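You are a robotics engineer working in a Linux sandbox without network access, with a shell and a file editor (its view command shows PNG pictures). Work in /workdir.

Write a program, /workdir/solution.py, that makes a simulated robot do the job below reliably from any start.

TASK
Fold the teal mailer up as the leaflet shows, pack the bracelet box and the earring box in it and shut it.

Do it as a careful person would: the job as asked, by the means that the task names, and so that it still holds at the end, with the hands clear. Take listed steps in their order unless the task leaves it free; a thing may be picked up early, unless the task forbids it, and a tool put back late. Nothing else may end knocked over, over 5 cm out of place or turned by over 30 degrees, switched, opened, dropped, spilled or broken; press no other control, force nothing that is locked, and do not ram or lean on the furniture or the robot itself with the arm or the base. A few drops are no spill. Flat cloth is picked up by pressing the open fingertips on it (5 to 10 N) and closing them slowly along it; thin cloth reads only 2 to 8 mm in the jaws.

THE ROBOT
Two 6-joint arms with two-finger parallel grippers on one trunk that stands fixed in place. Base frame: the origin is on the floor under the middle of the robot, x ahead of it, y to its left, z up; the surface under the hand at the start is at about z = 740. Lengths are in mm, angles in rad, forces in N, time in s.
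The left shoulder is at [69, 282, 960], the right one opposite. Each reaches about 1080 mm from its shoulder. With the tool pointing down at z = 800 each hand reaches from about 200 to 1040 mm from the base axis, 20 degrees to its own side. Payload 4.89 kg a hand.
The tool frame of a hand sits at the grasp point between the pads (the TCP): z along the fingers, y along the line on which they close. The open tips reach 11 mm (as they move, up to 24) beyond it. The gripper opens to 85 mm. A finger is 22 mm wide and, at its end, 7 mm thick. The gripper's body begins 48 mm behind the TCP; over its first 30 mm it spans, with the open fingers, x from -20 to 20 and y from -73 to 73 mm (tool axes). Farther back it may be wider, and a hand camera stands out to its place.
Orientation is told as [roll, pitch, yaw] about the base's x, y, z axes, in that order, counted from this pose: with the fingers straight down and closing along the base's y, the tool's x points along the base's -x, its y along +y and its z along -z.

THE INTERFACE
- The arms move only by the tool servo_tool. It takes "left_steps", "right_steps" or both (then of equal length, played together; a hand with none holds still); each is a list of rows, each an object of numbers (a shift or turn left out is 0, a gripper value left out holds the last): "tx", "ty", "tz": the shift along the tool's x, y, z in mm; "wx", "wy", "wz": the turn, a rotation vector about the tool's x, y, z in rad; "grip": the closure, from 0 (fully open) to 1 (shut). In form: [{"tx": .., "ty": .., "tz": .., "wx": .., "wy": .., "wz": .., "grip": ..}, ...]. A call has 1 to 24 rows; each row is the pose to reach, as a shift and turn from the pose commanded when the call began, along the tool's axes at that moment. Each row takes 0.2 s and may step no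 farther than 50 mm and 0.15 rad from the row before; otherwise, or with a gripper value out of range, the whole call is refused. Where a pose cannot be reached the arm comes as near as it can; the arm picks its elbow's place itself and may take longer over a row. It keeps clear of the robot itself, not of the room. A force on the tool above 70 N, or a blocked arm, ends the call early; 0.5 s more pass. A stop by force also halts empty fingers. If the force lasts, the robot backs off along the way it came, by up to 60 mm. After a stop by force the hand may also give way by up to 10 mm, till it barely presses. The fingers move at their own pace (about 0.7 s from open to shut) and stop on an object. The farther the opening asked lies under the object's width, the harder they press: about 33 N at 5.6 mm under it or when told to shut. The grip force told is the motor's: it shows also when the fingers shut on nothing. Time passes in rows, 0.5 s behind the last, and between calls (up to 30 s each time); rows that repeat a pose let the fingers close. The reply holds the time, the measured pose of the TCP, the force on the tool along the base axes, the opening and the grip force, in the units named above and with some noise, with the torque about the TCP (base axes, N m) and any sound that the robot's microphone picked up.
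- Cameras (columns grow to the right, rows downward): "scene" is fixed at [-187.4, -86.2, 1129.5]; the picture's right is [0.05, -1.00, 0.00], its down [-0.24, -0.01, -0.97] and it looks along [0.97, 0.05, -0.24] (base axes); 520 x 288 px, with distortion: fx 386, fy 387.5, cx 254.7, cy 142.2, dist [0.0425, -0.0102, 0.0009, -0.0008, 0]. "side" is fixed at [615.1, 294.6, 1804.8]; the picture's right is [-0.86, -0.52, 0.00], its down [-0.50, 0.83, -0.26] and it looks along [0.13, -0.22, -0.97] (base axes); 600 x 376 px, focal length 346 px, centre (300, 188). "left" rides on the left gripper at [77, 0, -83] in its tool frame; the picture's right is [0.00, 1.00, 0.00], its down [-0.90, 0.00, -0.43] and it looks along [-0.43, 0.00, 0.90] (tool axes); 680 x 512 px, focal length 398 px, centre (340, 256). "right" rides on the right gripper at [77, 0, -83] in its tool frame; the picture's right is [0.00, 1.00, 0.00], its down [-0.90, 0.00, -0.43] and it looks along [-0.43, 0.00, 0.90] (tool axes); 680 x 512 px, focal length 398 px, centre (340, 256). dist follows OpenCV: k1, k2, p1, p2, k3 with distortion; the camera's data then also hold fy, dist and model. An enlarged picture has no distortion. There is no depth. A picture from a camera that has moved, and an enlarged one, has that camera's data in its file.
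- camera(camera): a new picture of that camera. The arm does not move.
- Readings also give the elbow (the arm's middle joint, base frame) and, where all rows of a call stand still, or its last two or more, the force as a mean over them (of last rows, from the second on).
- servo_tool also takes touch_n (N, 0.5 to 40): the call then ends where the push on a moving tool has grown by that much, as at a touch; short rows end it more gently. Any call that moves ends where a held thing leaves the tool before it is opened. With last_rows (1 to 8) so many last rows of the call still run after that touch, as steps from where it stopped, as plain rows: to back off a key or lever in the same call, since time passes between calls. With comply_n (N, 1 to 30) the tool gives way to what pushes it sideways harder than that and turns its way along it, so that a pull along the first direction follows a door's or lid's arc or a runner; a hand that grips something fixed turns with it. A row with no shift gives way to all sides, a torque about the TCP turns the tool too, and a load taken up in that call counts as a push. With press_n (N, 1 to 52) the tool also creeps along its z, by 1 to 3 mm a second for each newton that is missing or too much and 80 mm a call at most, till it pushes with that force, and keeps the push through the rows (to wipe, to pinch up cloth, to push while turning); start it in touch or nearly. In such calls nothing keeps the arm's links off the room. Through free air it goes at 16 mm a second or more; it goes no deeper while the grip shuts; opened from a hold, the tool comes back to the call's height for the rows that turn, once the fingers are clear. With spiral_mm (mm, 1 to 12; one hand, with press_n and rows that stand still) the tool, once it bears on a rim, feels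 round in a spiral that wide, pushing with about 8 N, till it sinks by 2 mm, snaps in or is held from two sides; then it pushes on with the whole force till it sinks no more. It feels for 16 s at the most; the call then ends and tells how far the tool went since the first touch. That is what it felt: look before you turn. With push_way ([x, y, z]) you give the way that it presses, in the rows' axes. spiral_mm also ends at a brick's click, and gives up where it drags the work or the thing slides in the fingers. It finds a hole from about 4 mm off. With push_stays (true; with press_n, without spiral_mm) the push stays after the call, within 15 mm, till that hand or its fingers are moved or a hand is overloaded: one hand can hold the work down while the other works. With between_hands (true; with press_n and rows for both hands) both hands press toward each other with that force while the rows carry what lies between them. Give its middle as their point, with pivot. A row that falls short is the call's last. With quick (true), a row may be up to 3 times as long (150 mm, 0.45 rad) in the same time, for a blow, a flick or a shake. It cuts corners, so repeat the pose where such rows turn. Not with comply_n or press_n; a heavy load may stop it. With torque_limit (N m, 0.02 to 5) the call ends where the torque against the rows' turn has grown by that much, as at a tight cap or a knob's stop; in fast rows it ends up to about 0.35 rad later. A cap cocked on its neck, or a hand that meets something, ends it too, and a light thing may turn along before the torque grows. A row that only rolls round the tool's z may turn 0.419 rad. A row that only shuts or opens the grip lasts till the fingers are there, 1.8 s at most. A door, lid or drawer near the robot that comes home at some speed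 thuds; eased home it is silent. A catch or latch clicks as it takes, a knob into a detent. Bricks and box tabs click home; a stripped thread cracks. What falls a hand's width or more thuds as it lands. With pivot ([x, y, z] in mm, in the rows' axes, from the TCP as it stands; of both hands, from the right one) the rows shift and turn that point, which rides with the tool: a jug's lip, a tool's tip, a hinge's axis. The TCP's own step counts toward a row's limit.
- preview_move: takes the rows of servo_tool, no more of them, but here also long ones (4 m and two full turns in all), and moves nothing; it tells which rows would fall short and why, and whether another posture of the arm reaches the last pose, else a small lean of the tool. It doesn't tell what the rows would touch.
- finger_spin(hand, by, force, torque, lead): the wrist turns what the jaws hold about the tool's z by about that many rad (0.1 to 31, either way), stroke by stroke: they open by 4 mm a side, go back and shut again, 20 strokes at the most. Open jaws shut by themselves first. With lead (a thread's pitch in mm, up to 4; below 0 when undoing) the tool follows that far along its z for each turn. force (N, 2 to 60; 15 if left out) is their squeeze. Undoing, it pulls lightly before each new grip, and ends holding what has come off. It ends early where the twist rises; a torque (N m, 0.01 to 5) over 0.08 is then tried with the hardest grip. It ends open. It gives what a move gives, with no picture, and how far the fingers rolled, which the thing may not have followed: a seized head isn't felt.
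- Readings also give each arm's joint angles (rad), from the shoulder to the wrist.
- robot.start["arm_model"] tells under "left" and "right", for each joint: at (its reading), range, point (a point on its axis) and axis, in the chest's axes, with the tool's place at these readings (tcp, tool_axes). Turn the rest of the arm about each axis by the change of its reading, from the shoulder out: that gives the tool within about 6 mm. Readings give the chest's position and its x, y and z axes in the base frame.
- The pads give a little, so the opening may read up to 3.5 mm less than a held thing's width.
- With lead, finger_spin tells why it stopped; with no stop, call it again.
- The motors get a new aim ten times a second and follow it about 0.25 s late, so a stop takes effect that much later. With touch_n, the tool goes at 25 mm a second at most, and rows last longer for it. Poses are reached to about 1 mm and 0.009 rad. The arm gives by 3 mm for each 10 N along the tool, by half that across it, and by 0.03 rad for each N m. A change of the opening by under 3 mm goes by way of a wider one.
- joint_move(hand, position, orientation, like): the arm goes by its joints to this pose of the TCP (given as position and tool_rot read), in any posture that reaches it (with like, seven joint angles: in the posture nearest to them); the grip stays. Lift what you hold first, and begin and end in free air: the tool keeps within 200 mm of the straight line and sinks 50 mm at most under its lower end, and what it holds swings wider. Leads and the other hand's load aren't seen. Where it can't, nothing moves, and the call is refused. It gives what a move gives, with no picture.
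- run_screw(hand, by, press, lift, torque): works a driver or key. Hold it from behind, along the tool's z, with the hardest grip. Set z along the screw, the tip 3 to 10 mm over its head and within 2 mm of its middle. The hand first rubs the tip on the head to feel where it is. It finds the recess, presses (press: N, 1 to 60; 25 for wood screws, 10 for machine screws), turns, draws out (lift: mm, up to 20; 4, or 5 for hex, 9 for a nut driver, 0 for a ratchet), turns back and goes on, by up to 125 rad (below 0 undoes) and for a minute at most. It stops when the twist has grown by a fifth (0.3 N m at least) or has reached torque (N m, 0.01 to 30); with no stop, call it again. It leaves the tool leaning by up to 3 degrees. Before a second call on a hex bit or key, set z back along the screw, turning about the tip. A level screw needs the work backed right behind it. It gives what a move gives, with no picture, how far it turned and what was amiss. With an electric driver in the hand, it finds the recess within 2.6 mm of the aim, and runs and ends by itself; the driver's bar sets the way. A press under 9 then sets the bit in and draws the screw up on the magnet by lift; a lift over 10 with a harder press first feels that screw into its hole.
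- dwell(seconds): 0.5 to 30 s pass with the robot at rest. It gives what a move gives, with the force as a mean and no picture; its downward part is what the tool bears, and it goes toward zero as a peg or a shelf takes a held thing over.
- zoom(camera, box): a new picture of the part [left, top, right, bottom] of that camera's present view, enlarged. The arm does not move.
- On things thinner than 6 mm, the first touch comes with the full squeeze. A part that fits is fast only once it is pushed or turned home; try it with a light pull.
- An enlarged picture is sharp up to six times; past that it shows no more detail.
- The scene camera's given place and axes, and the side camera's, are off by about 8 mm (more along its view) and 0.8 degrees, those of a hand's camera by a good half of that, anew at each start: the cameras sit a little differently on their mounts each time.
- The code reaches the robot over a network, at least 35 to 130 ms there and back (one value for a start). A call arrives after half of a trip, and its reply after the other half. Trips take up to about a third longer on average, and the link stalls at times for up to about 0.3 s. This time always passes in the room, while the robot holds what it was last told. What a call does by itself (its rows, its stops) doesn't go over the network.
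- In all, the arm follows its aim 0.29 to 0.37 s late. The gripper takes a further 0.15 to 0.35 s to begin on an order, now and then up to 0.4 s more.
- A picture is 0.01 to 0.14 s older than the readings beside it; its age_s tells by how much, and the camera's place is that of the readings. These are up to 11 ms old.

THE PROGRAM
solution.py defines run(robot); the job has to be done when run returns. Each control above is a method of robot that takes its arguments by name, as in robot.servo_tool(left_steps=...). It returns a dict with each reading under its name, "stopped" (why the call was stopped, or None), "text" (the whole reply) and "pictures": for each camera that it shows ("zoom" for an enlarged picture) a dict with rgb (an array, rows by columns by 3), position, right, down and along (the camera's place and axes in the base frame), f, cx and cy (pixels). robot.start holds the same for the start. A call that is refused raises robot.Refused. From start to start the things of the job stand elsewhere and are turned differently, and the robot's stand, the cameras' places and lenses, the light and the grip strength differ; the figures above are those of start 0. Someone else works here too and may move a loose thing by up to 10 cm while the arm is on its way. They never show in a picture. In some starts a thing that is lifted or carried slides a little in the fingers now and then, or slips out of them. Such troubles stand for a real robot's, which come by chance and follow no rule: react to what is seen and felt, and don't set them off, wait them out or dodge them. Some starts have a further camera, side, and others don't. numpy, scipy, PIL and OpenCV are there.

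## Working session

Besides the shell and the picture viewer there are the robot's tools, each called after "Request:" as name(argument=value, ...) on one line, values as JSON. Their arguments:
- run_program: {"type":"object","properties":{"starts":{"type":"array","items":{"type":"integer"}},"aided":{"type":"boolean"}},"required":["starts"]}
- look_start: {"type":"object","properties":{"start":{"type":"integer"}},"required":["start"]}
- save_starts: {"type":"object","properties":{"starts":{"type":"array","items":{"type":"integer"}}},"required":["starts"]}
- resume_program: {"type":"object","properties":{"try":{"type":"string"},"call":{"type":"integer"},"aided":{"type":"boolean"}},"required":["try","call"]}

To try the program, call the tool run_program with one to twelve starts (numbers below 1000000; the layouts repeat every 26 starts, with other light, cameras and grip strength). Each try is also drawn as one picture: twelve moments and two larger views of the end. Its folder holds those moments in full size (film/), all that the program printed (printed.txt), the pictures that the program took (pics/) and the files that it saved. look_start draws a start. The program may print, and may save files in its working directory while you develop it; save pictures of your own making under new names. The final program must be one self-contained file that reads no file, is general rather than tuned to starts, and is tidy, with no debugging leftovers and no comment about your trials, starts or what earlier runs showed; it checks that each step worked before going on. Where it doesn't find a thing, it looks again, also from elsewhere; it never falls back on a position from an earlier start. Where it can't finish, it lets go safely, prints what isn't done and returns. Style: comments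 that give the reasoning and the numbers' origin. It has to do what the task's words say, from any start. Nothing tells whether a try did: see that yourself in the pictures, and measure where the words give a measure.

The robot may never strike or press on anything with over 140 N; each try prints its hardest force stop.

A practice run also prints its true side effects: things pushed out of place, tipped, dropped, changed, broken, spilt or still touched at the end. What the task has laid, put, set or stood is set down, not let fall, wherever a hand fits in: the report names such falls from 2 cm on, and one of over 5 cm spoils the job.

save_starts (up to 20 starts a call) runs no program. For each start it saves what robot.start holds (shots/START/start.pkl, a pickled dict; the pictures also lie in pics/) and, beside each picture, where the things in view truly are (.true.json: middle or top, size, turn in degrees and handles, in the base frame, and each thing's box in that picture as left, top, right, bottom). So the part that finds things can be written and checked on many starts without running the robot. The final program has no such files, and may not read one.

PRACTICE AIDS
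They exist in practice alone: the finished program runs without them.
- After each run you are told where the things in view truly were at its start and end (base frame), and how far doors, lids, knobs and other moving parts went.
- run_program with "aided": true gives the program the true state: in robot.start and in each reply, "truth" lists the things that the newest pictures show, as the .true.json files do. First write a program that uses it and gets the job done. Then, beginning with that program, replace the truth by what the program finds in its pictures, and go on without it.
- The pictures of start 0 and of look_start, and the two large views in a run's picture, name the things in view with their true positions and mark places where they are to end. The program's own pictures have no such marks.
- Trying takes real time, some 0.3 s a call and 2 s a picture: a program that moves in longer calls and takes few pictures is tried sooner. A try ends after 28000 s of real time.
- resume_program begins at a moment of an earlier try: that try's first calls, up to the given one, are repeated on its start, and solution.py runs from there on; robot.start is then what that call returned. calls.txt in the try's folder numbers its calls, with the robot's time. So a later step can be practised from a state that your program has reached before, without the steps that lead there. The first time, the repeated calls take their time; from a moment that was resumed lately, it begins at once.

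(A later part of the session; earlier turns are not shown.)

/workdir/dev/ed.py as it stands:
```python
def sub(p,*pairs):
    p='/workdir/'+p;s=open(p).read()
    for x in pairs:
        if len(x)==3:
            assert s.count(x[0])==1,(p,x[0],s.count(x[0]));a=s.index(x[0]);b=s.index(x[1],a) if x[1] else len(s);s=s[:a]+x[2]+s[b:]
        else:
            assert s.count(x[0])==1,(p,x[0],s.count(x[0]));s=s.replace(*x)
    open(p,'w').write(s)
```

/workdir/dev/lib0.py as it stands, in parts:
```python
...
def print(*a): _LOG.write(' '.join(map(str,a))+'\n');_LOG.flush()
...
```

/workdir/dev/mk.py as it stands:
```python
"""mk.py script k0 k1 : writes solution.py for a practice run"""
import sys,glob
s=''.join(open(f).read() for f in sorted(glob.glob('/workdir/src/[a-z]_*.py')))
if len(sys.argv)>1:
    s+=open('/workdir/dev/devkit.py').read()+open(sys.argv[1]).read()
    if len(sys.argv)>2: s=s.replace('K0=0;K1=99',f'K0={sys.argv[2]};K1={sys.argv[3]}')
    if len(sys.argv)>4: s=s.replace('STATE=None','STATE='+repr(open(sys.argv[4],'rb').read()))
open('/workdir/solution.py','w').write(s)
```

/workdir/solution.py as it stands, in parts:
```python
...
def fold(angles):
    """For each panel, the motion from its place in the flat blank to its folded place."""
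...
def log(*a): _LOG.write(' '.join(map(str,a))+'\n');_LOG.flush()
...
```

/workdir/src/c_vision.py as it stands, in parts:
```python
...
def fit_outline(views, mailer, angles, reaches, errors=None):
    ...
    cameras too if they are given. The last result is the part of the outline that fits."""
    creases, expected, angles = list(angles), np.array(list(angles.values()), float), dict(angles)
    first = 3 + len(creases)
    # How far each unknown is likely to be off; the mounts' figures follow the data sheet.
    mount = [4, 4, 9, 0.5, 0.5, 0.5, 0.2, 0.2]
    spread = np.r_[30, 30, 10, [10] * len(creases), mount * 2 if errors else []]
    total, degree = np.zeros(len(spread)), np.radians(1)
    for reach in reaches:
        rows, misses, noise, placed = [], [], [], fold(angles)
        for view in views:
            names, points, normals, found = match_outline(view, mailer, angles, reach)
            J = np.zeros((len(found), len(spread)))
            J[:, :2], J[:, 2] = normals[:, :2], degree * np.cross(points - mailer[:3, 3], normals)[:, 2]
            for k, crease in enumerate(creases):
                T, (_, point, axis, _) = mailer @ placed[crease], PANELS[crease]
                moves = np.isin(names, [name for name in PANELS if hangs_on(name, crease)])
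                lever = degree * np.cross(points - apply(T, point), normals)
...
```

Request:
run_program(starts=[106], aided=true)

```text
start 106: the program ran to its end; ended at 131 s after 68 calls; force stops 0; side effects: none; picture: runs/038_start106/film.png
truly, at the start (base frame, mm): teal mailer middle [526.0, 384.0, 741.0], turned -137.0 degrees; bracelet box middle [536.0, 639.0, 753.0], turned -4.0 degrees; teal mailer inside top [529.0, 381.0, 743.0], turned -137.0 degrees; earring box middle [426.0, 647.0, 753.0], turned -94.0 degrees; wooden order tray middle [496.0, 642.0, 744.0], turned -94.0 degrees; teal mailer left front ear middle [554.0, 535.0, 741.0], turned to -0.0 degrees (shut 90.0, open 0.0); teal mailer front wall middle [463.0, 452.0, 741.0], turned to 0.0 degrees (shut 90.0, open 0.0); teal mailer right lid wing middle [571.0, 173.0, 741.0], turned to 0.0 degrees (shut 90.0, open 0.0); teal mailer left outer wall middle [622.0, 472.0, 741.0], turned to 0.0 degrees (shut 90.0, open 0.0); teal mailer left wall top middle [647.0, 496.0, 741.0], turned to 0.0 degrees (shut 90.0, open 0.0); teal mailer right back ear middle [498.0, 234.0, 741.0], turned to 0.0 degrees (shut 90.0, open 0.0); teal mailer left inner wall middle [673.0, 519.0, 741.0], turned to 0.0 degrees (shut 90.0, open 0.0); teal mailer right inner wall middle [380.0, 249.0, 741.0], turned to 0.0 degrees (shut 90.0, open 0.0); teal mailer right wall top middle [405.0, 273.0, 741.0], turned to 0.0 degrees (shut 90.0, open 0.0); teal mailer right front ear middle [374.0, 369.0, 741.0], turned to -0.0 degrees (shut 90.0, open 0.0); teal mailer right outer wall middle [431.0, 296.0, 741.0], turned to 0.0 degrees (shut 90.0, open 0.0)
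truly, at the end (base frame, mm): teal mailer middle [359.0, 261.0, 741.0], turned -122.0 degrees; bracelet box middle [536.0, 639.0, 753.0], turned -4.0 degrees; teal mailer inside top [362.0, 259.0, 743.0], turned -122.0 degrees; earring box middle [426.0, 647.0, 753.0], turned -94.0 degrees; teal mailer tuck flap middle [425.0, 219.0, 951.0], turned to -8.7 degrees (shut 90.0, open 0.0); teal mailer left lid wing middle [475.0, 319.0, 865.0], turned to -1.2 degrees (shut 90.0, open 0.0); teal mailer lid middle [415.0, 226.0, 864.0], turned to -4.9 degrees (shut 90.0, open 0.0); teal mailer right lid wing middle [356.0, 132.0, 865.0], turned to 0.1 degrees (shut 90.0, open 0.0); teal mailer left back ear middle [485.0, 323.0, 772.0], turned to -25.5 degrees (shut 90.0, open 0.0); teal mailer front wall middle [306.0, 295.0, 773.0], turned to 87.3 degrees (shut 90.0, open 0.0); teal mailer back wall middle [411.0, 228.0, 773.0], turned to 89.9 degrees (shut 90.0, open 0.0); teal mailer right front ear middle [232.0, 200.0, 771.0], turned to -24.9 degrees (shut 90.0, open 0.0); teal mailer right back ear middle [357.0, 121.0, 772.0], turned to -25.4 degrees (shut 90.0, open 0.0); teal mailer left front ear middle [360.0, 402.0, 771.0], turned to -24.9 degrees (shut 90.0, open 0.0); teal mailer left outer wall middle [428.0, 371.0, 741.0], turned to 0.0 degrees (shut 90.0, open 0.0); teal mailer left wall top middle [447.0, 401.0, 742.0], turned to 0.9 degrees (shut 90.0, open 0.0)
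truly, parts that move: teal mailer left front ear turns from 90 (shut) to 0 (open) degrees: -0 at the start, -52.7 to -0 on the way, -24.9 at the end; teal mailer front wall turns from 90 (shut) to 0 (open) degrees: 0 at the start, 0 to 153.3 on the way, 87.3 at the end; teal mailer right lid wing turns from 90 (shut) to 0 (open) degrees: 0 at the start, 0 to 0.1 on the way, 0.1 at the end; teal mailer left outer wall turns from 90 (shut) to 0 (open) degrees: 0 at the start, -0.2 to 0.1 on the way, 0 at the end; teal mailer left wall top turns from 90 (shut) to 0 (open) degrees: 0 at the start, 0 to 1.8 on the way, 0.9 at the end; teal mailer right back ear turns from 90 (shut) to 0 (open) degrees: 0 at the start, -55.6 to 0 on the way, -25.4 at the end; teal mailer left inner wall turns from 90 (shut) to 0 (open) degrees: 0 at the start, 0 to 0 on the way, 0 at the end; teal mailer right inner wall turns from 90 (shut) to 0 (open) degrees: 0 at the start, 0 to 0 on the way, 0 at the end
Not done: folding the mailer, packing the two boxes, shutting the lid; test.
```

```bash
cd /workdir; python dev/mk.py; python - <<'E'
import ast,re,collections
s=open('solution.py').read();t=ast.parse(s)
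words=collections.Counter(re.findall(r'[A-Za-z_]\w*',s))
for n in ast.walk(t):
    if isinstance(n,(ast.FunctionDef,ast.ClassDef)) and words[n.name]<2: print('unused def',n.name)
for n in t.body:
    if isinstance(n,ast.Assign):
        for x in ast.walk(n.targets[0]):
            if isinstance(x,ast.Name) and words[x.id]<2: print('unused const',x.id)
for f in ast.walk(t):
    if isinstance(f,ast.FunctionDef):
        st={x.id for x in ast.walk(f) if isinstance(x,ast.Name) and isinstance(x.ctx,ast.Store)}|{a.arg for a in f.args.args}
        ld={x.id for x in ast.walk(f) if isinstance(x,ast.Name) and isinstance(x.ctx,ast.Load)}
        u=st-ld-{'_','self'}
        if u: print(f.name,u)
print(max(map(len,s.split('\n'))), [w for w in ('truth','open(','pickle','imwrite','log(\'','trial','start 0','debug') if w in s])
E
```

```text
fit_outline {'noise'}
104 []
```

```bash
cd /workdir/dev && python - <<'E'
from ed import sub
sub('src/c_vision.py',("rows, misses, noise, placed = [], [], [], fold(angles)","rows, misses, placed = [], [], fold(angles)"))
E
cd /workdir; python dev/mk.py; python -c "import solution" && diff /tmp/solution_036.py solution.py | grep -c '^>' ; rm -rf __pycache__; md5sum solution.py
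```

```text
19
e9d0d3afa36e8f8eabf775a7e2ee1697  solution.py
```

Request:
run_program(starts=[116,117,118,119,120,121,122,123,124,125,126,127])

```text
start 116: the program ran to its end; ended at 553 s after 272 calls; force stops 1, the hardest at 70 N; side effects: none; picture: runs/039_start116/film.png
truly, at the start (base frame, mm): teal mailer middle [756.0, -36.0, 741.0], turned -125.0 degrees; bracelet box middle [1001.0, 170.0, 753.0], turned 117.0 degrees; teal mailer inside top [759.0, -38.0, 743.0], turned -125.0 degrees; earring box middle [1051.0, 72.0, 753.0], turned 27.0 degrees; teal mailer left front ear middle [751.0, 117.0, 741.0], turned to -0.0 degrees (shut 90.0, open 0.0); teal mailer right inner wall middle [642.0, -199.0, 741.0], turned to 0.0 degrees (shut 90.0, open 0.0); teal mailer right wall top middle [662.0, -171.0, 741.0], turned to 0.0 degrees (shut 90.0, open 0.0); teal mailer front wall middle [680.0, 17.0, 741.0], turned to 0.0 degrees (shut 90.0, open 0.0); teal mailer right outer wall middle [682.0, -142.0, 741.0], turned to 0.0 degrees (shut 90.0, open 0.0); teal mailer right back ear middle [761.0, -189.0, 741.0], turned to 0.0 degrees (shut 90.0, open 0.0); teal mailer right lid wing middle [845.0, -232.0, 741.0], turned to 0.0 degrees (shut 90.0, open 0.0); teal mailer right front ear middle [611.0, -83.0, 741.0], turned to -0.0 degrees (shut 90.0, open 0.0); teal mailer left outer wall middle [831.0, 71.0, 741.0], turned to 0.0 degrees (shut 90.0, open 0.0); teal mailer left wall top middle [851.0, 99.0, 741.0], turned to 0.0 degrees (shut 90.0, open 0.0); teal mailer left inner wall middle [870.0, 127.0, 741.0], turned to 0.0 degrees (shut 90.0, open 0.0); purple cloth middle [568.0, -601.0, 740.0], its own corners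 [[570.0, -418.0, 741.0], [390.0, -592.0, 741.0], [564.0, -775.0, 741.0], [743.0, -602.0, 742.0]], 100% lying open
truly, at the end (base frame, mm): teal mailer middle [644.0, -114.0, 741.0], turned -103.0 degrees; bracelet box middle [678.0, -115.0, 752.0], turned 77.0 degrees; teal mailer inside top [648.0, -115.0, 743.0], turned -103.0 degrees; earring box middle [626.0, -97.0, 752.0], turned 78.0 degrees; teal mailer left wall top middle [666.0, -21.0, 804.0], turned to 93.5 degrees (shut 90.0, open 0.0); teal mailer right wall top middle [623.0, -206.0, 804.0], turned to 90.5 degrees (shut 90.0, open 0.0); teal mailer left front ear middle [631.0, -13.0, 773.0], turned to 89.5 degrees (shut 90.0, open 0.0); teal mailer right front ear middle [588.0, -198.0, 773.0], turned to 89.5 degrees (shut 90.0, open 0.0); teal mailer left lid wing middle [666.0, -33.0, 779.0], turned to 98.6 degrees (shut 90.0, open 0.0); teal mailer left outer wall middle [667.0, -18.0, 773.0], turned to 89.6 degrees (shut 90.0, open 0.0); teal mailer left inner wall middle [665.0, -25.0, 773.0], turned to 85.9 degrees (shut 90.0, open 0.0); teal mailer right lid wing middle [628.0, -196.0, 779.0], turned to 98.3 degrees (shut 90.0, open 0.0); teal mailer right outer wall middle [622.0, -210.0, 773.0], turned to 89.5 degrees (shut 90.0, open 0.0); teal mailer right inner wall middle [624.0, -203.0, 773.0], turned to 88.8 degrees (shut 90.0, open 0.0); teal mailer left back ear middle [700.0, -29.0, 772.0], turned to 89.5 degrees (shut 90.0, open 0.0); teal mailer right back ear middle [656.0, -214.0, 772.0], turned to 89.5 degrees (shut 90.0, open 0.0)
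truly, parts that move: teal mailer left front ear turns from 90 (shut) to 0 (open) degrees: -0 at the start, -35.6 to 159.3 on the way, 89.5 at the end; teal mailer right inner wall turns from 90 (shut) to 0 (open) degrees: 0 at the start, 0 to 108.9 on the way, 88.8 at the end; teal mailer right wall top turns from 90 (shut) to 0 (open) degrees: 0 at the start, 0 to 97.9 on the way, 90.5 at the end; teal mailer front wall turns from 90 (shut) to 0 (open) degrees: 0 at the start, 0 to 148.9 on the way, 86.8 at the end; teal mailer right outer wall turns from 90 (shut) to 0 (open) degrees: 0 at the start, -0.1 to 90.4 on the way, 89.5 at the end; teal mailer right back ear turns from 90 (shut) to 0 (open) degrees: 0 at the start, -44.6 to 157 on the way, 89.5 at the end; teal mailer right lid wing turns from 90 (shut) to 0 (open) degrees: 0 at the start, 0 to 171.7 on the way, 98.3 at the end; teal mailer right front ear turns from 90 (shut) to 0 (open) degrees: -0 at the start, -35.6 to 157.6 on the way, 89.5 at the end
The mailer is folded, packed and shut.

start 117: the program ran to its end; ended at 515 s after 258 calls; force stops 1, the hardest at 70 N; side effects: none; picture: runs/039_start117/film.png
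truly, at the start (base frame, mm): teal mailer middle [647.0, -250.0, 741.0], turned 134.0 degrees; bracelet box middle [968.0, 28.0, 753.0], turned 5.0 degrees; teal mailer inside top [644.0, -253.0, 743.0], turned 134.0 degrees; earring box middle [859.0, 19.0, 753.0], turned -85.0 degrees; teal mailer back wall middle [579.0, -314.0, 741.0], turned to -0.0 degrees (shut 90.0, open 0.0); teal mailer lid middle [513.0, -378.0, 741.0], turned to 0.0 degrees (shut 90.0, open 0.0); teal mailer left lid wing middle [589.0, -458.0, 741.0], turned to 0.0 degrees (shut 90.0, open 0.0); teal mailer left back ear middle [665.0, -402.0, 741.0], turned to 0.0 degrees (shut 90.0, open 0.0); teal mailer tuck flap middle [450.0, -438.0, 741.0], turned to -0.0 degrees (shut 90.0, open 0.0); teal mailer left outer wall middle [737.0, -344.0, 741.0], turned to 0.0 degrees (shut 90.0, open 0.0); teal mailer left wall top middle [761.0, -369.0, 741.0], turned to 0.0 degrees (shut 90.0, open 0.0); teal mailer right lid wing middle [436.0, -299.0, 741.0], turned to 0.0 degrees (shut 90.0, open 0.0); teal mailer right back ear middle [496.0, -225.0, 741.0], turned to 0.0 degrees (shut 90.0, open 0.0); teal mailer left inner wall middle [784.0, -394.0, 741.0], turned to 0.0 degrees (shut 90.0, open 0.0); teal mailer right outer wall middle [557.0, -156.0, 741.0], turned to 0.0 degrees (shut 90.0, open 0.0); teal mailer front wall middle [714.0, -186.0, 741.0], turned to 0.0 degrees (shut 90.0, open 0.0)
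truly, at the end (base frame, mm): teal mailer middle [545.0, -272.0, 741.0], turned -91.0 degrees; bracelet box middle [577.0, -269.0, 752.0], turned 90.0 degrees; teal mailer inside top [549.0, -272.0, 743.0], turned -91.0 degrees; earring box middle [523.0, -260.0, 752.0], turned 1.0 degrees; teal mailer right wall top middle [544.0, -367.0, 804.0], turned to 91.9 degrees (shut 90.0, open 0.0); teal mailer left wall top middle [546.0, -177.0, 804.0], turned to 92.9 degrees (shut 90.0, open 0.0); teal mailer right front ear middle [508.0, -367.0, 773.0], turned to 89.5 degrees (shut 90.0, open 0.0); teal mailer left front ear middle [510.0, -177.0, 773.0], turned to 89.5 degrees (shut 90.0, open 0.0); teal mailer right lid wing middle [544.0, -356.0, 779.0], turned to 98.3 degrees (shut 90.0, open 0.0); teal mailer left lid wing middle [546.0, -188.0, 779.0], turned to 98.4 degrees (shut 90.0, open 0.0); teal mailer right outer wall middle [544.0, -371.0, 773.0], turned to 89.6 degrees (shut 90.0, open 0.0); teal mailer left outer wall middle [546.0, -174.0, 773.0], turned to 89.6 degrees (shut 90.0, open 0.0); teal mailer right inner wall middle [544.0, -363.0, 773.0], turned to 87.4 degrees (shut 90.0, open 0.0); teal mailer left inner wall middle [545.0, -181.0, 773.0], turned to 86.4 degrees (shut 90.0, open 0.0); teal mailer right back ear middle [577.0, -367.0, 771.0], turned to 89.6 degrees (shut 90.0, open 0.0); teal mailer lid middle [545.0, -272.0, 802.0], turned to 91.4 degrees (shut 90.0, open 0.0)
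truly, parts that move: teal mailer back wall turns from 90 (shut) to 0 (open) degrees: -0 at the start, -0.1 to 157.9 on the way, 89.7 at the end; teal mailer lid turns from 90 (shut) to 0 (open) degrees: 0 at the start, -39.3 to 91.4 on the way, 91.4 at the end; teal mailer left lid wing turns from 90 (shut) to 0 (open) degrees: 0 at the start, 0 to 172 on the way, 98.4 at the end; teal mailer left back ear turns from 90 (shut) to 0 (open) degrees: 0 at the start, -62.8 to 160.2 on the way, 90 at the end; teal mailer tuck flap turns from 90 (shut) to 0 (open) degrees: -0 at the start, -50.7 to 108.6 on the way, 88.1 at the end; teal mailer left outer wall turns from 90 (shut) to 0 (open) degrees: 0 at the start, -0.5 to 90.4 on the way, 89.6 at the end; teal mailer left wall top turns from 90 (shut) to 0 (open) degrees: 0 at the start, 0 to 97.5 on the way, 92.9 at the end; teal mailer right lid wing turns from 90 (shut) to 0 (open) degrees: 0 at the start, 0 to 172 on the way, 98.3 at the end
The mailer is folded, packed and shut.

start 118: the program ran to its end; ended at 530 s after 264 calls; force stops 2, the hardest at 70 N; side effects: none; picture: runs/039_start118/film.png
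truly, at the start (base frame, mm): teal mailer middle [602.0, -134.0, 741.0], turned 163.0 degrees; bracelet box middle [928.0, 93.0, 753.0], turned -81.0 degrees; teal mailer inside top [601.0, -138.0, 743.0], turned 163.0 degrees; earring box middle [910.0, 201.0, 753.0], turned -171.0 degrees; teal mailer lid middle [547.0, -310.0, 742.0], turned to 0.3 degrees (shut 90.0, open 0.0); teal mailer left lid wing middle [653.0, -344.0, 742.0], turned to -0.0 degrees (shut 90.0, open 0.0); teal mailer tuck flap middle [522.0, -394.0, 742.0], turned to 0.0 degrees (shut 90.0, open 0.0); teal mailer back wall middle [574.0, -223.0, 742.0], turned to 0.0 degrees (shut 90.0, open 0.0); teal mailer left back ear middle [692.0, -258.0, 742.0], turned to -0.0 degrees (shut 90.0, open 0.0); teal mailer right lid wing middle [442.0, -279.0, 742.0], turned to -0.0 degrees (shut 90.0, open 0.0); teal mailer right back ear middle [458.0, -186.0, 742.0], turned to -0.0 degrees (shut 90.0, open 0.0); teal mailer left outer wall middle [726.0, -173.0, 741.0], turned to -0.0 degrees (shut 90.0, open 0.0); teal mailer left wall top middle [760.0, -183.0, 741.0], turned to 0.0 degrees (shut 90.0, open 0.0); purple cloth middle [462.0, -566.0, 740.0], its own corners [[464.0, -383.0, 740.0], [284.0, -556.0, 741.0], [458.0, -740.0, 741.0], [637.0, -566.0, 742.0]], 100% lying open; teal mailer left inner wall middle [792.0, -193.0, 741.0], turned to 0.0 degrees (shut 90.0, open 0.0); mailer leaflet middle [907.0, -424.0, 873.0], turned -142.0 degrees
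truly, at the end (base frame, mm): teal mailer middle [568.0, -80.0, 741.0], turned -92.0 degrees; bracelet box middle [601.0, -77.0, 752.0], turned -92.0 degrees; teal mailer inside top [572.0, -80.0, 743.0], turned -92.0 degrees; earring box middle [548.0, -66.0, 752.0], turned -91.0 degrees; teal mailer left wall top middle [572.0, 15.0, 804.0], turned to 92.9 degrees (shut 90.0, open 0.0); teal mailer right wall top middle [565.0, -175.0, 804.0], turned to 91.9 degrees (shut 90.0, open 0.0); teal mailer left front ear middle [536.0, 16.0, 773.0], turned to 89.5 degrees (shut 90.0, open 0.0); teal mailer right front ear middle [529.0, -174.0, 773.0], turned to 89.5 degrees (shut 90.0, open 0.0); teal mailer left lid wing middle [573.0, 3.0, 779.0], turned to 98.2 degrees (shut 90.0, open 0.0); teal mailer right lid wing middle [567.0, -164.0, 779.0], turned to 98.7 degrees (shut 90.0, open 0.0); teal mailer left outer wall middle [572.0, 18.0, 773.0], turned to 89.6 degrees (shut 90.0, open 0.0); teal mailer right outer wall middle [565.0, -179.0, 773.0], turned to 89.6 degrees (shut 90.0, open 0.0); teal mailer left inner wall middle [572.0, 11.0, 773.0], turned to 86.4 degrees (shut 90.0, open 0.0); teal mailer right inner wall middle [565.0, -171.0, 773.0], turned to 87.4 degrees (shut 90.0, open 0.0); teal mailer left back ear middle [606.0, 14.0, 772.0], turned to 89.5 degrees (shut 90.0, open 0.0); teal mailer right back ear middle [599.0, -176.0, 772.0], turned to 89.5 degrees (shut 90.0, open 0.0)
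truly, parts that move: teal mailer lid turns from 90 (shut) to 0 (open) degrees: 0.3 at the start, -39.3 to 92.5 on the way, 92.5 at the end; teal mailer left lid wing turns from 90 (shut) to 0 (open) degrees: -0 at the start, -1.1 to 172 on the way, 98.2 at the end; teal mailer tuck flap turns from 90 (shut) to 0 (open) degrees: 0 at the start, -52 to 108.2 on the way, 86.9 at the end; teal mailer back wall turns from 90 (shut) to 0 (open) degrees: 0 at the start, -0.1 to 151.4 on the way, 88.6 at the end; teal mailer left back ear turns from 90 (shut) to 0 (open) degrees: -0 at the start, -39.8 to 159 on the way, 89.5 at the end; teal mailer right lid wing turns from 90 (shut) to 0 (open) degrees: -0 at the start, -0 to 172 on the way, 98.7 at the end; teal mailer right back ear turns from 90 (shut) to 0 (open) degrees: -0 at the start, -39.8 to 158.2 on the way, 89.5 at the end; teal mailer left outer wall turns from 90 (shut) to 0 (open) degrees: -0 at the start, -1.6 to 90.5 on the way, 89.6 at the end
The mailer is folded, packed and shut.

start 119: the program ran to its end; ended at 454 s after 236 calls; force stops 0; side effects: none; picture: runs/039_start119/film.png
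truly, at the start (base frame, mm): teal mailer middle [556.0, 184.0, 741.0], turned -83.0 degrees; bracelet box middle [528.0, 596.0, 753.0], turned -146.0 degrees; teal mailer inside top [560.0, 185.0, 743.0], turned -83.0 degrees; earring box middle [620.0, 657.0, 753.0], turned 124.0 degrees; teal mailer right front ear middle [480.0, 52.0, 741.0], turned to -0.0 degrees (shut 90.0, open 0.0); teal mailer front wall middle [464.0, 173.0, 741.0], turned to 0.0 degrees (shut 90.0, open 0.0); teal mailer right outer wall middle [572.0, 55.0, 741.0], turned to 0.0 degrees (shut 90.0, open 0.0); teal mailer right wall top middle [576.0, 20.0, 741.0], turned to 0.0 degrees (shut 90.0, open 0.0); teal mailer right inner wall middle [580.0, -14.0, 741.0], turned to 0.0 degrees (shut 90.0, open 0.0); teal mailer right back ear middle [662.0, 73.0, 741.0], turned to 0.0 degrees (shut 90.0, open 0.0); wooden order tray middle [562.0, 618.0, 744.0], turned 124.0 degrees; teal mailer back wall middle [649.0, 195.0, 741.0], turned to -0.0 degrees (shut 90.0, open 0.0); teal mailer left front ear middle [451.0, 295.0, 741.0], turned to -0.0 degrees (shut 90.0, open 0.0); teal mailer left inner wall middle [533.0, 382.0, 741.0], turned to 0.0 degrees (shut 90.0, open 0.0); teal mailer left outer wall middle [541.0, 313.0, 741.0], turned to 0.0 degrees (shut 90.0, open 0.0); teal mailer left wall top middle [537.0, 348.0, 741.0], turned to 0.0 degrees (shut 90.0, open 0.0)
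truly, at the end (base frame, mm): teal mailer middle [496.0, 137.0, 741.0], turned -96.0 degrees; bracelet box middle [531.0, 136.0, 752.0], turned 84.0 degrees; earring box middle [477.0, 153.0, 752.0], turned 174.0 degrees; teal mailer left wall top middle [506.0, 232.0, 804.0], turned to 92.9 degrees (shut 90.0, open 0.0); teal mailer right wall top middle [485.0, 43.0, 804.0], turned to 91.8 degrees (shut 90.0, open 0.0); teal mailer left front ear middle [470.0, 236.0, 774.0], turned to 89.5 degrees (shut 90.0, open 0.0); teal mailer right front ear middle [449.0, 47.0, 774.0], turned to 89.5 degrees (shut 90.0, open 0.0); teal mailer left lid wing middle [506.0, 220.0, 779.0], turned to 98.4 degrees (shut 90.0, open 0.0); teal mailer right lid wing middle [487.0, 54.0, 779.0], turned to 98.3 degrees (shut 90.0, open 0.0); teal mailer left outer wall middle [507.0, 235.0, 773.0], turned to 89.6 degrees (shut 90.0, open 0.0); teal mailer right outer wall middle [485.0, 39.0, 773.0], turned to 89.6 degrees (shut 90.0, open 0.0); teal mailer left inner wall middle [506.0, 228.0, 773.0], turned to 86.5 degrees (shut 90.0, open 0.0); teal mailer right inner wall middle [486.0, 46.0, 773.0], turned to 87.6 degrees (shut 90.0, open 0.0); teal mailer left back ear middle [540.0, 228.0, 771.0], turned to 89.5 degrees (shut 90.0, open 0.0); teal mailer lid middle [497.0, 137.0, 802.0], turned to 91.8 degrees (shut 90.0, open 0.0); teal mailer right back ear middle [519.0, 39.0, 771.0], turned to 89.5 degrees (shut 90.0, open 0.0)
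truly, parts that move: teal mailer right front ear turns from 90 (shut) to 0 (open) degrees: -0 at the start, -43.8 to 161.5 on the way, 89.5 at the end; teal mailer front wall turns from 90 (shut) to 0 (open) degrees: 0 at the start, 0 to 150.9 on the way, 85.1 at the end; teal mailer right outer wall turns from 90 (shut) to 0 (open) degrees: 0 at the start, 0 to 90.4 on the way, 89.6 at the end; teal mailer right wall top turns from 90 (shut) to 0 (open) degrees: 0 at the start, -0.1 to 95.2 on the way, 91.8 at the end; teal mailer right inner wall turns from 90 (shut) to 0 (open) degrees: 0 at the start, 0 to 108.9 on the way, 87.6 at the end; teal mailer right back ear turns from 90 (shut) to 0 (open) degrees: 0 at the start, -60.7 to 158.5 on the way, 89.5 at the end; teal mailer back wall turns from 90 (shut) to 0 (open) degrees: -0 at the start, -0.1 to 157.3 on the way, 88.7 at the end; teal mailer left front ear turns from 90 (shut) to 0 (open) degrees: -0 at the start, -43.8 to 158.2 on the way, 89.5 at the end
The mailer is folded, packed and shut.

start 120: the program ran to its end; ended at 467 s after 237 calls; force stops 0; side effects: none; picture: runs/039_start120/film.png
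truly, at the start (base frame, mm): teal mailer middle [566.0, -188.0, 741.0], turned -90.0 degrees; bracelet box middle [769.0, 112.0, 753.0], turned 125.0 degrees; teal mailer inside top [570.0, -188.0, 743.0], turned -90.0 degrees; earring box middle [832.0, 22.0, 753.0], turned 35.0 degrees; mailer leaflet middle [848.0, -497.0, 873.0], turned -151.0 degrees; teal mailer left inner wall middle [568.0, 11.0, 741.0], turned to 0.0 degrees (shut 90.0, open 0.0); teal mailer right inner wall middle [565.0, -387.0, 741.0], turned to 0.0 degrees (shut 90.0, open 0.0); teal mailer right wall top middle [565.0, -353.0, 741.0], turned to 0.0 degrees (shut 90.0, open 0.0); teal mailer right back ear middle [657.0, -311.0, 741.0], turned to 0.0 degrees (shut 90.0, open 0.0); teal mailer left wall top middle [567.0, -23.0, 741.0], turned to 0.0 degrees (shut 90.0, open 0.0); teal mailer right outer wall middle [565.0, -318.0, 741.0], turned to 0.0 degrees (shut 90.0, open 0.0); wooden order tray middle [792.0, 79.0, 744.0], turned 35.0 degrees; teal mailer right lid wing middle [751.0, -300.0, 741.0], turned to 0.0 degrees (shut 90.0, open 0.0); teal mailer left outer wall middle [567.0, -58.0, 741.0], turned to 0.0 degrees (shut 90.0, open 0.0); teal mailer left back ear middle [659.0, -66.0, 741.0], turned to 0.0 degrees (shut 90.0, open 0.0); teal mailer right front ear middle [474.0, -310.0, 741.0], turned to -0.0 degrees (shut 90.0, open 0.0)
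truly, at the end (base frame, mm): teal mailer middle [541.0, -133.0, 741.0], turned -90.0 degrees; bracelet box middle [577.0, -127.0, 752.0], turned 90.0 degrees; teal mailer inside top [545.0, -133.0, 743.0], turned -90.0 degrees; earring box middle [521.0, -120.0, 752.0], turned 90.0 degrees; teal mailer left wall top middle [541.0, -38.0, 805.0], turned to 89.0 degrees (shut 90.0, open 0.0); teal mailer right wall top middle [541.0, -229.0, 804.0], turned to 92.3 degrees (shut 90.0, open 0.0); teal mailer left front ear middle [506.0, -38.0, 773.0], turned to 89.5 degrees (shut 90.0, open 0.0); teal mailer right front ear middle [506.0, -229.0, 773.0], turned to 89.5 degrees (shut 90.0, open 0.0); teal mailer left lid wing middle [541.0, -50.0, 779.0], turned to 98.1 degrees (shut 90.0, open 0.0); teal mailer right lid wing middle [541.0, -217.0, 779.0], turned to 98.5 degrees (shut 90.0, open 0.0); teal mailer left outer wall middle [541.0, -35.0, 773.0], turned to 89.6 degrees (shut 90.0, open 0.0); teal mailer right outer wall middle [541.0, -232.0, 773.0], turned to 89.6 degrees (shut 90.0, open 0.0); teal mailer left inner wall middle [541.0, -42.0, 774.0], turned to 90.3 degrees (shut 90.0, open 0.0); teal mailer right inner wall middle [541.0, -225.0, 773.0], turned to 87.1 degrees (shut 90.0, open 0.0); teal mailer left back ear middle [574.0, -38.0, 771.0], turned to 89.6 degrees (shut 90.0, open 0.0); teal mailer right back ear middle [575.0, -228.0, 771.0], turned to 89.6 degrees (shut 90.0, open 0.0)
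truly, parts that move: teal mailer left inner wall turns from 90 (shut) to 0 (open) degrees: 0 at the start, 0 to 109.5 on the way, 90.3 at the end; teal mailer right inner wall turns from 90 (shut) to 0 (open) degrees: 0 at the start, 0 to 109.3 on the way, 87.1 at the end; teal mailer right wall top turns from 90 (shut) to 0 (open) degrees: 0 at the start, -0.9 to 97.4 on the way, 92.3 at the end; teal mailer right back ear turns from 90 (shut) to 0 (open) degrees: 0 at the start, -68.6 to 159.7 on the way, 89.6 at the end; teal mailer left wall top turns from 90 (shut) to 0 (open) degrees: 0 at the start, 0 to 92.4 on the way, 89 at the end; teal mailer right outer wall turns from 90 (shut) to 0 (open) degrees: 0 at the start, -0.1 to 90.4 on the way, 89.6 at the end; teal mailer right lid wing turns from 90 (shut) to 0 (open) degrees: 0 at the start, 0 to 172 on the way, 98.5 at the end; teal mailer left outer wall turns from 90 (shut) to 0 (open) degrees: 0 at the start, -0.4 to 90.5 on the way, 89.6 at the end
The mailer is folded, packed and shut.

start 121: the program ran to its end; ended at 522 s after 255 calls; force stops 0; side effects: none; picture: runs/039_start121/film.png
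truly, at the start (base frame, mm): teal mailer middle [561.0, -134.0, 741.0], turned -36.0 degrees; bracelet box middle [1015.0, 148.0, 753.0], turned 49.0 degrees; teal mailer inside top [564.0, -130.0, 743.0], turned -36.0 degrees; earring box middle [943.0, 65.0, 753.0], turned -41.0 degrees; teal mailer right front ear middle [608.0, -280.0, 741.0], turned to -0.0 degrees (shut 90.0, open 0.0); mailer leaflet middle [896.0, -435.0, 873.0], turned -146.0 degrees; teal mailer right inner wall middle [723.0, -250.0, 741.0], turned to 0.0 degrees (shut 90.0, open 0.0); teal mailer right wall top middle [695.0, -230.0, 741.0], turned to 0.0 degrees (shut 90.0, open 0.0); teal mailer right outer wall middle [667.0, -209.0, 741.0], turned to 0.0 degrees (shut 90.0, open 0.0); teal mailer left lid wing middle [580.0, 81.0, 741.0], turned to 0.0 degrees (shut 90.0, open 0.0); teal mailer front wall middle [507.0, -209.0, 741.0], turned to 0.0 degrees (shut 90.0, open 0.0); teal mailer right back ear middle [714.0, -130.0, 741.0], turned to 0.0 degrees (shut 90.0, open 0.0); teal mailer tuck flap middle [720.0, 88.0, 741.0], turned to -0.0 degrees (shut 90.0, open 0.0); teal mailer left back ear middle [515.0, 12.0, 741.0], turned to 0.0 degrees (shut 90.0, open 0.0); teal mailer lid middle [669.0, 16.0, 741.0], turned to 0.0 degrees (shut 90.0, open 0.0); purple cloth middle [462.0, -566.0, 740.0], its own corners [[464.0, -383.0, 741.0], [284.0, -556.0, 741.0], [458.0, -740.0, 741.0], [637.0, -566.0, 742.0]], 100% lying open
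truly, at the end (base frame, mm): teal mailer middle [562.0, -55.0, 741.0], turned -94.0 degrees; bracelet box middle [597.0, -52.0, 752.0], turned 86.0 degrees; teal mailer inside top [566.0, -55.0, 743.0], turned -94.0 degrees; earring box middle [543.0, -41.0, 752.0], turned -4.0 degrees; teal mailer left wall top middle [569.0, 40.0, 804.0], turned to 92.8 degrees (shut 90.0, open 0.0); teal mailer right wall top middle [556.0, -150.0, 804.0], turned to 91.3 degrees (shut 90.0, open 0.0); teal mailer left front ear middle [532.0, 42.0, 774.0], turned to 89.5 degrees (shut 90.0, open 0.0); teal mailer right front ear middle [519.0, -148.0, 774.0], turned to 89.5 degrees (shut 90.0, open 0.0); teal mailer left lid wing middle [572.0, 28.0, 779.0], turned to 98.7 degrees (shut 90.0, open 0.0); teal mailer right lid wing middle [561.0, -139.0, 779.0], turned to 98.5 degrees (shut 90.0, open 0.0); teal mailer left outer wall middle [569.0, 43.0, 773.0], turned to 89.5 degrees (shut 90.0, open 0.0); teal mailer right outer wall middle [555.0, -154.0, 773.0], turned to 89.5 degrees (shut 90.0, open 0.0); teal mailer left inner wall middle [569.0, 36.0, 773.0], turned to 86.5 degrees (shut 90.0, open 0.0); teal mailer right inner wall middle [556.0, -146.0, 773.0], turned to 88.0 degrees (shut 90.0, open 0.0); teal mailer left back ear middle [604.0, 37.0, 773.0], turned to 89.5 degrees (shut 90.0, open 0.0); teal mailer right back ear middle [591.0, -153.0, 773.0], turned to 89.5 degrees (shut 90.0, open 0.0)
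truly, parts that move: teal mailer right front ear turns from 90 (shut) to 0 (open) degrees: -0 at the start, -35.6 to 158.8 on the way, 89.5 at the end; teal mailer right inner wall turns from 90 (shut) to 0 (open) degrees: 0 at the start, 0 to 109.6 on the way, 88 at the end; teal mailer right wall top turns from 90 (shut) to 0 (open) degrees: 0 at the start, 0 to 96.7 on the way, 91.3 at the end; teal mailer right outer wall turns from 90 (shut) to 0 (open) degrees: 0 at the start, -0.1 to 90.4 on the way, 89.5 at the end; teal mailer left lid wing turns from 90 (shut) to 0 (open) degrees: 0 at the start, 0 to 172 on the way, 98.7 at the end; teal mailer front wall turns from 90 (shut) to 0 (open) degrees: 0 at the start, 0 to 148.9 on the way, 85.1 at the end; teal mailer right back ear turns from 90 (shut) to 0 (open) degrees: 0 at the start, -63 to 158 on the way, 89.5 at the end; teal mailer tuck flap turns from 90 (shut) to 0 (open) degrees: -0 at the start, -51 to 102.7 on the way, 84.3 at the end
The mailer is folded, packed and shut.

start 122: the program ran to its end; ended at 508 s after 254 calls; force stops 0; side effects: none; picture: runs/039_start122/film.png
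truly, at the start (base frame, mm): teal mailer middle [669.0, -78.0, 741.0], turned 180.0 degrees; bracelet box middle [984.0, 89.0, 753.0], turned -67.0 degrees; teal mailer inside top [669.0, -82.0, 743.0], turned 180.0 degrees; earring box middle [940.0, 190.0, 753.0], turned -157.0 degrees; teal mailer lid middle [668.0, -263.0, 741.0], turned to 0.0 degrees (shut 90.0, open 0.0); teal mailer back wall middle [669.0, -171.0, 741.0], turned to -0.0 degrees (shut 90.0, open 0.0); teal mailer tuck flap middle [668.0, -351.0, 741.0], turned to -0.0 degrees (shut 90.0, open 0.0); teal mailer right lid wing middle [558.0, -263.0, 741.0], turned to 0.0 degrees (shut 90.0, open 0.0); teal mailer left lid wing middle [779.0, -264.0, 741.0], turned to 0.0 degrees (shut 90.0, open 0.0); teal mailer right back ear middle [546.0, -169.0, 741.0], turned to 0.0 degrees (shut 90.0, open 0.0); mailer leaflet middle [872.0, -428.0, 873.0], turned -141.0 degrees; teal mailer left back ear middle [791.0, -171.0, 741.0], turned to 0.0 degrees (shut 90.0, open 0.0); teal mailer right front ear middle [547.0, 14.0, 741.0], turned to -0.0 degrees (shut 90.0, open 0.0); teal mailer front wall middle [669.0, 14.0, 741.0], turned to 0.0 degrees (shut 90.0, open 0.0); teal mailer right outer wall middle [539.0, -78.0, 741.0], turned to 0.0 degrees (shut 90.0, open 0.0); teal mailer left outer wall middle [799.0, -79.0, 741.0], turned to 0.0 degrees (shut 90.0, open 0.0)
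truly, at the end (base frame, mm): teal mailer middle [582.0, -57.0, 741.0], turned -99.0 degrees; bracelet box middle [615.0, -57.0, 752.0], turned -100.0 degrees; teal mailer inside top [586.0, -57.0, 743.0], turned -99.0 degrees; earring box middle [565.0, -40.0, 752.0], turned -10.0 degrees; teal mailer right wall top middle [567.0, -151.0, 804.0], turned to 92.8 degrees (shut 90.0, open 0.0); teal mailer left wall top middle [597.0, 37.0, 804.0], turned to 90.8 degrees (shut 90.0, open 0.0); teal mailer right front ear middle [530.0, -145.0, 774.0], turned to 89.5 degrees (shut 90.0, open 0.0); teal mailer left front ear middle [561.0, 43.0, 774.0], turned to 89.5 degrees (shut 90.0, open 0.0); teal mailer right outer wall middle [566.0, -154.0, 773.0], turned to 89.5 degrees (shut 90.0, open 0.0); teal mailer right lid wing middle [574.0, -140.0, 779.0], turned to 98.4 degrees (shut 90.0, open 0.0); teal mailer left outer wall middle [598.0, 40.0, 773.0], turned to 89.5 degrees (shut 90.0, open 0.0); teal mailer right inner wall middle [567.0, -147.0, 773.0], turned to 86.6 degrees (shut 90.0, open 0.0); teal mailer left lid wing middle [601.0, 25.0, 779.0], turned to 98.2 degrees (shut 90.0, open 0.0); teal mailer left inner wall middle [597.0, 33.0, 773.0], turned to 88.5 degrees (shut 90.0, open 0.0); teal mailer right back ear middle [602.0, -157.0, 774.0], turned to 89.5 degrees (shut 90.0, open 0.0); teal mailer left back ear middle [633.0, 31.0, 774.0], turned to 89.5 degrees (shut 90.0, open 0.0)
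truly, parts that move: teal mailer lid turns from 90 (shut) to 0 (open) degrees: 0 at the start, -39.1 to 96.3 on the way, 96.2 at the end; teal mailer back wall turns from 90 (shut) to 0 (open) degrees: -0 at the start, -0.1 to 152 on the way, 85.6 at the end; teal mailer tuck flap turns from 90 (shut) to 0 (open) degrees: -0 at the start, -49.7 to 104.3 on the way, 82.7 at the end; teal mailer right lid wing turns from 90 (shut) to 0 (open) degrees: 0 at the start, 0 to 172 on the way, 98.4 at the end; teal mailer left lid wing turns from 90 (shut) to 0 (open) degrees: 0 at the start, -1.1 to 172 on the way, 98.2 at the end; teal mailer right back ear turns from 90 (shut) to 0 (open) degrees: 0 at the start, -42 to 160 on the way, 89.5 at the end; teal mailer left back ear turns from 90 (shut) to 0 (open) degrees: 0 at the start, -42 to 157 on the way, 89.5 at the end; teal mailer right front ear turns from 90 (shut) to 0 (open) degrees: -0 at the start, -38.3 to 159.5 on the way, 89.5 at the end
The mailer is folded, packed and shut.

start 123: the program ran to its end; ended at 540 s after 278 calls; force stops 3, the hardest at 70 N; side effects: none; picture: runs/039_start123/film.png
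truly, at the start (base frame, mm): teal mailer middle [627.0, -140.0, 741.0], turned 166.0 degrees; bracelet box middle [969.0, -154.0, 753.0], turned -47.0 degrees; teal mailer inside top [626.0, -144.0, 743.0], turned 166.0 degrees; earring box middle [895.0, -74.0, 753.0], turned -137.0 degrees; teal mailer lid middle [584.0, -319.0, 741.0], turned to 0.0 degrees (shut 90.0, open 0.0); teal mailer tuck flap middle [563.0, -404.0, 741.0], turned to -0.0 degrees (shut 90.0, open 0.0); teal mailer right lid wing middle [476.0, -294.0, 741.0], turned to 0.0 degrees (shut 90.0, open 0.0); teal mailer right front ear middle [530.0, -22.0, 741.0], turned to -0.0 degrees (shut 90.0, open 0.0); teal mailer back wall middle [605.0, -230.0, 741.0], turned to -0.0 degrees (shut 90.0, open 0.0); teal mailer left lid wing middle [691.0, -346.0, 741.0], turned to 0.0 degrees (shut 90.0, open 0.0); teal mailer right back ear middle [486.0, -200.0, 741.0], turned to 0.0 degrees (shut 90.0, open 0.0); teal mailer front wall middle [649.0, -50.0, 741.0], turned to 0.0 degrees (shut 90.0, open 0.0); teal mailer left back ear middle [724.0, -258.0, 741.0], turned to 0.0 degrees (shut 90.0, open 0.0); teal mailer right outer wall middle [501.0, -109.0, 741.0], turned to -0.0 degrees (shut 90.0, open 0.0); teal mailer right wall top middle [467.0, -101.0, 741.0], turned to -0.0 degrees (shut 90.0, open 0.0); teal mailer right inner wall middle [433.0, -93.0, 741.0], turned to -0.0 degrees (shut 90.0, open 0.0)
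truly, at the end (base frame, mm): teal mailer middle [552.0, -217.0, 741.0], turned -91.0 degrees; bracelet box middle [587.0, -214.0, 752.0], turned -91.0 degrees; teal mailer inside top [556.0, -217.0, 743.0], turned -91.0 degrees; earring box middle [534.0, -204.0, 752.0], turned -91.0 degrees; teal mailer right wall top middle [551.0, -312.0, 804.0], turned to 91.4 degrees (shut 90.0, open 0.0); teal mailer left wall top middle [554.0, -122.0, 804.0], turned to 93.5 degrees (shut 90.0, open 0.0); teal mailer right front ear middle [514.0, -312.0, 774.0], turned to 89.5 degrees (shut 90.0, open 0.0); teal mailer left front ear middle [518.0, -121.0, 774.0], turned to 89.5 degrees (shut 90.0, open 0.0); teal mailer right lid wing middle [553.0, -301.0, 779.0], turned to 98.3 degrees (shut 90.0, open 0.0); teal mailer right outer wall middle [551.0, -316.0, 773.0], turned to 89.5 degrees (shut 90.0, open 0.0); teal mailer left lid wing middle [556.0, -133.0, 779.0], turned to 97.9 degrees (shut 90.0, open 0.0); teal mailer left outer wall middle [554.0, -119.0, 773.0], turned to 89.6 degrees (shut 90.0, open 0.0); teal mailer right inner wall middle [551.0, -308.0, 773.0], turned to 87.9 degrees (shut 90.0, open 0.0); teal mailer left inner wall middle [554.0, -126.0, 773.0], turned to 85.8 degrees (shut 90.0, open 0.0); teal mailer right back ear middle [585.0, -313.0, 772.0], turned to 89.5 degrees (shut 90.0, open 0.0); teal mailer left back ear middle [589.0, -123.0, 772.0], turned to 89.5 degrees (shut 90.0, open 0.0)
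truly, parts that move: teal mailer lid turns from 90 (shut) to 0 (open) degrees: 0 at the start, -39.7 to 93 on the way, 93 at the end; teal mailer tuck flap turns from 90 (shut) to 0 (open) degrees: -0 at the start, -50.6 to 106.3 on the way, 86.3 at the end; teal mailer right lid wing turns from 90 (shut) to 0 (open) degrees: 0 at the start, 0 to 172 on the way, 98.3 at the end; teal mailer right front ear turns from 90 (shut) to 0 (open) degrees: -0 at the start, -27.9 to 159.5 on the way, 89.5 at the end; teal mailer back wall turns from 90 (shut) to 0 (open) degrees: -0 at the start, -0.1 to 151.2 on the way, 88.1 at the end; teal mailer left lid wing turns from 90 (shut) to 0 (open) degrees: 0 at the start, 0 to 172 on the way, 97.9 at the end; teal mailer right back ear turns from 90 (shut) to 0 (open) degrees: 0 at the start, -38.7 to 157.3 on the way, 89.5 at the end; teal mailer front wall turns from 90 (shut) to 0 (open) degrees: 0 at the start, 0 to 147.1 on the way, 85.2 at the end
The mailer is folded, packed and shut.

start 124: the program ran to its end; ended at 501 s after 250 calls; force stops 0; side effects: none; picture: runs/039_start124/film.png
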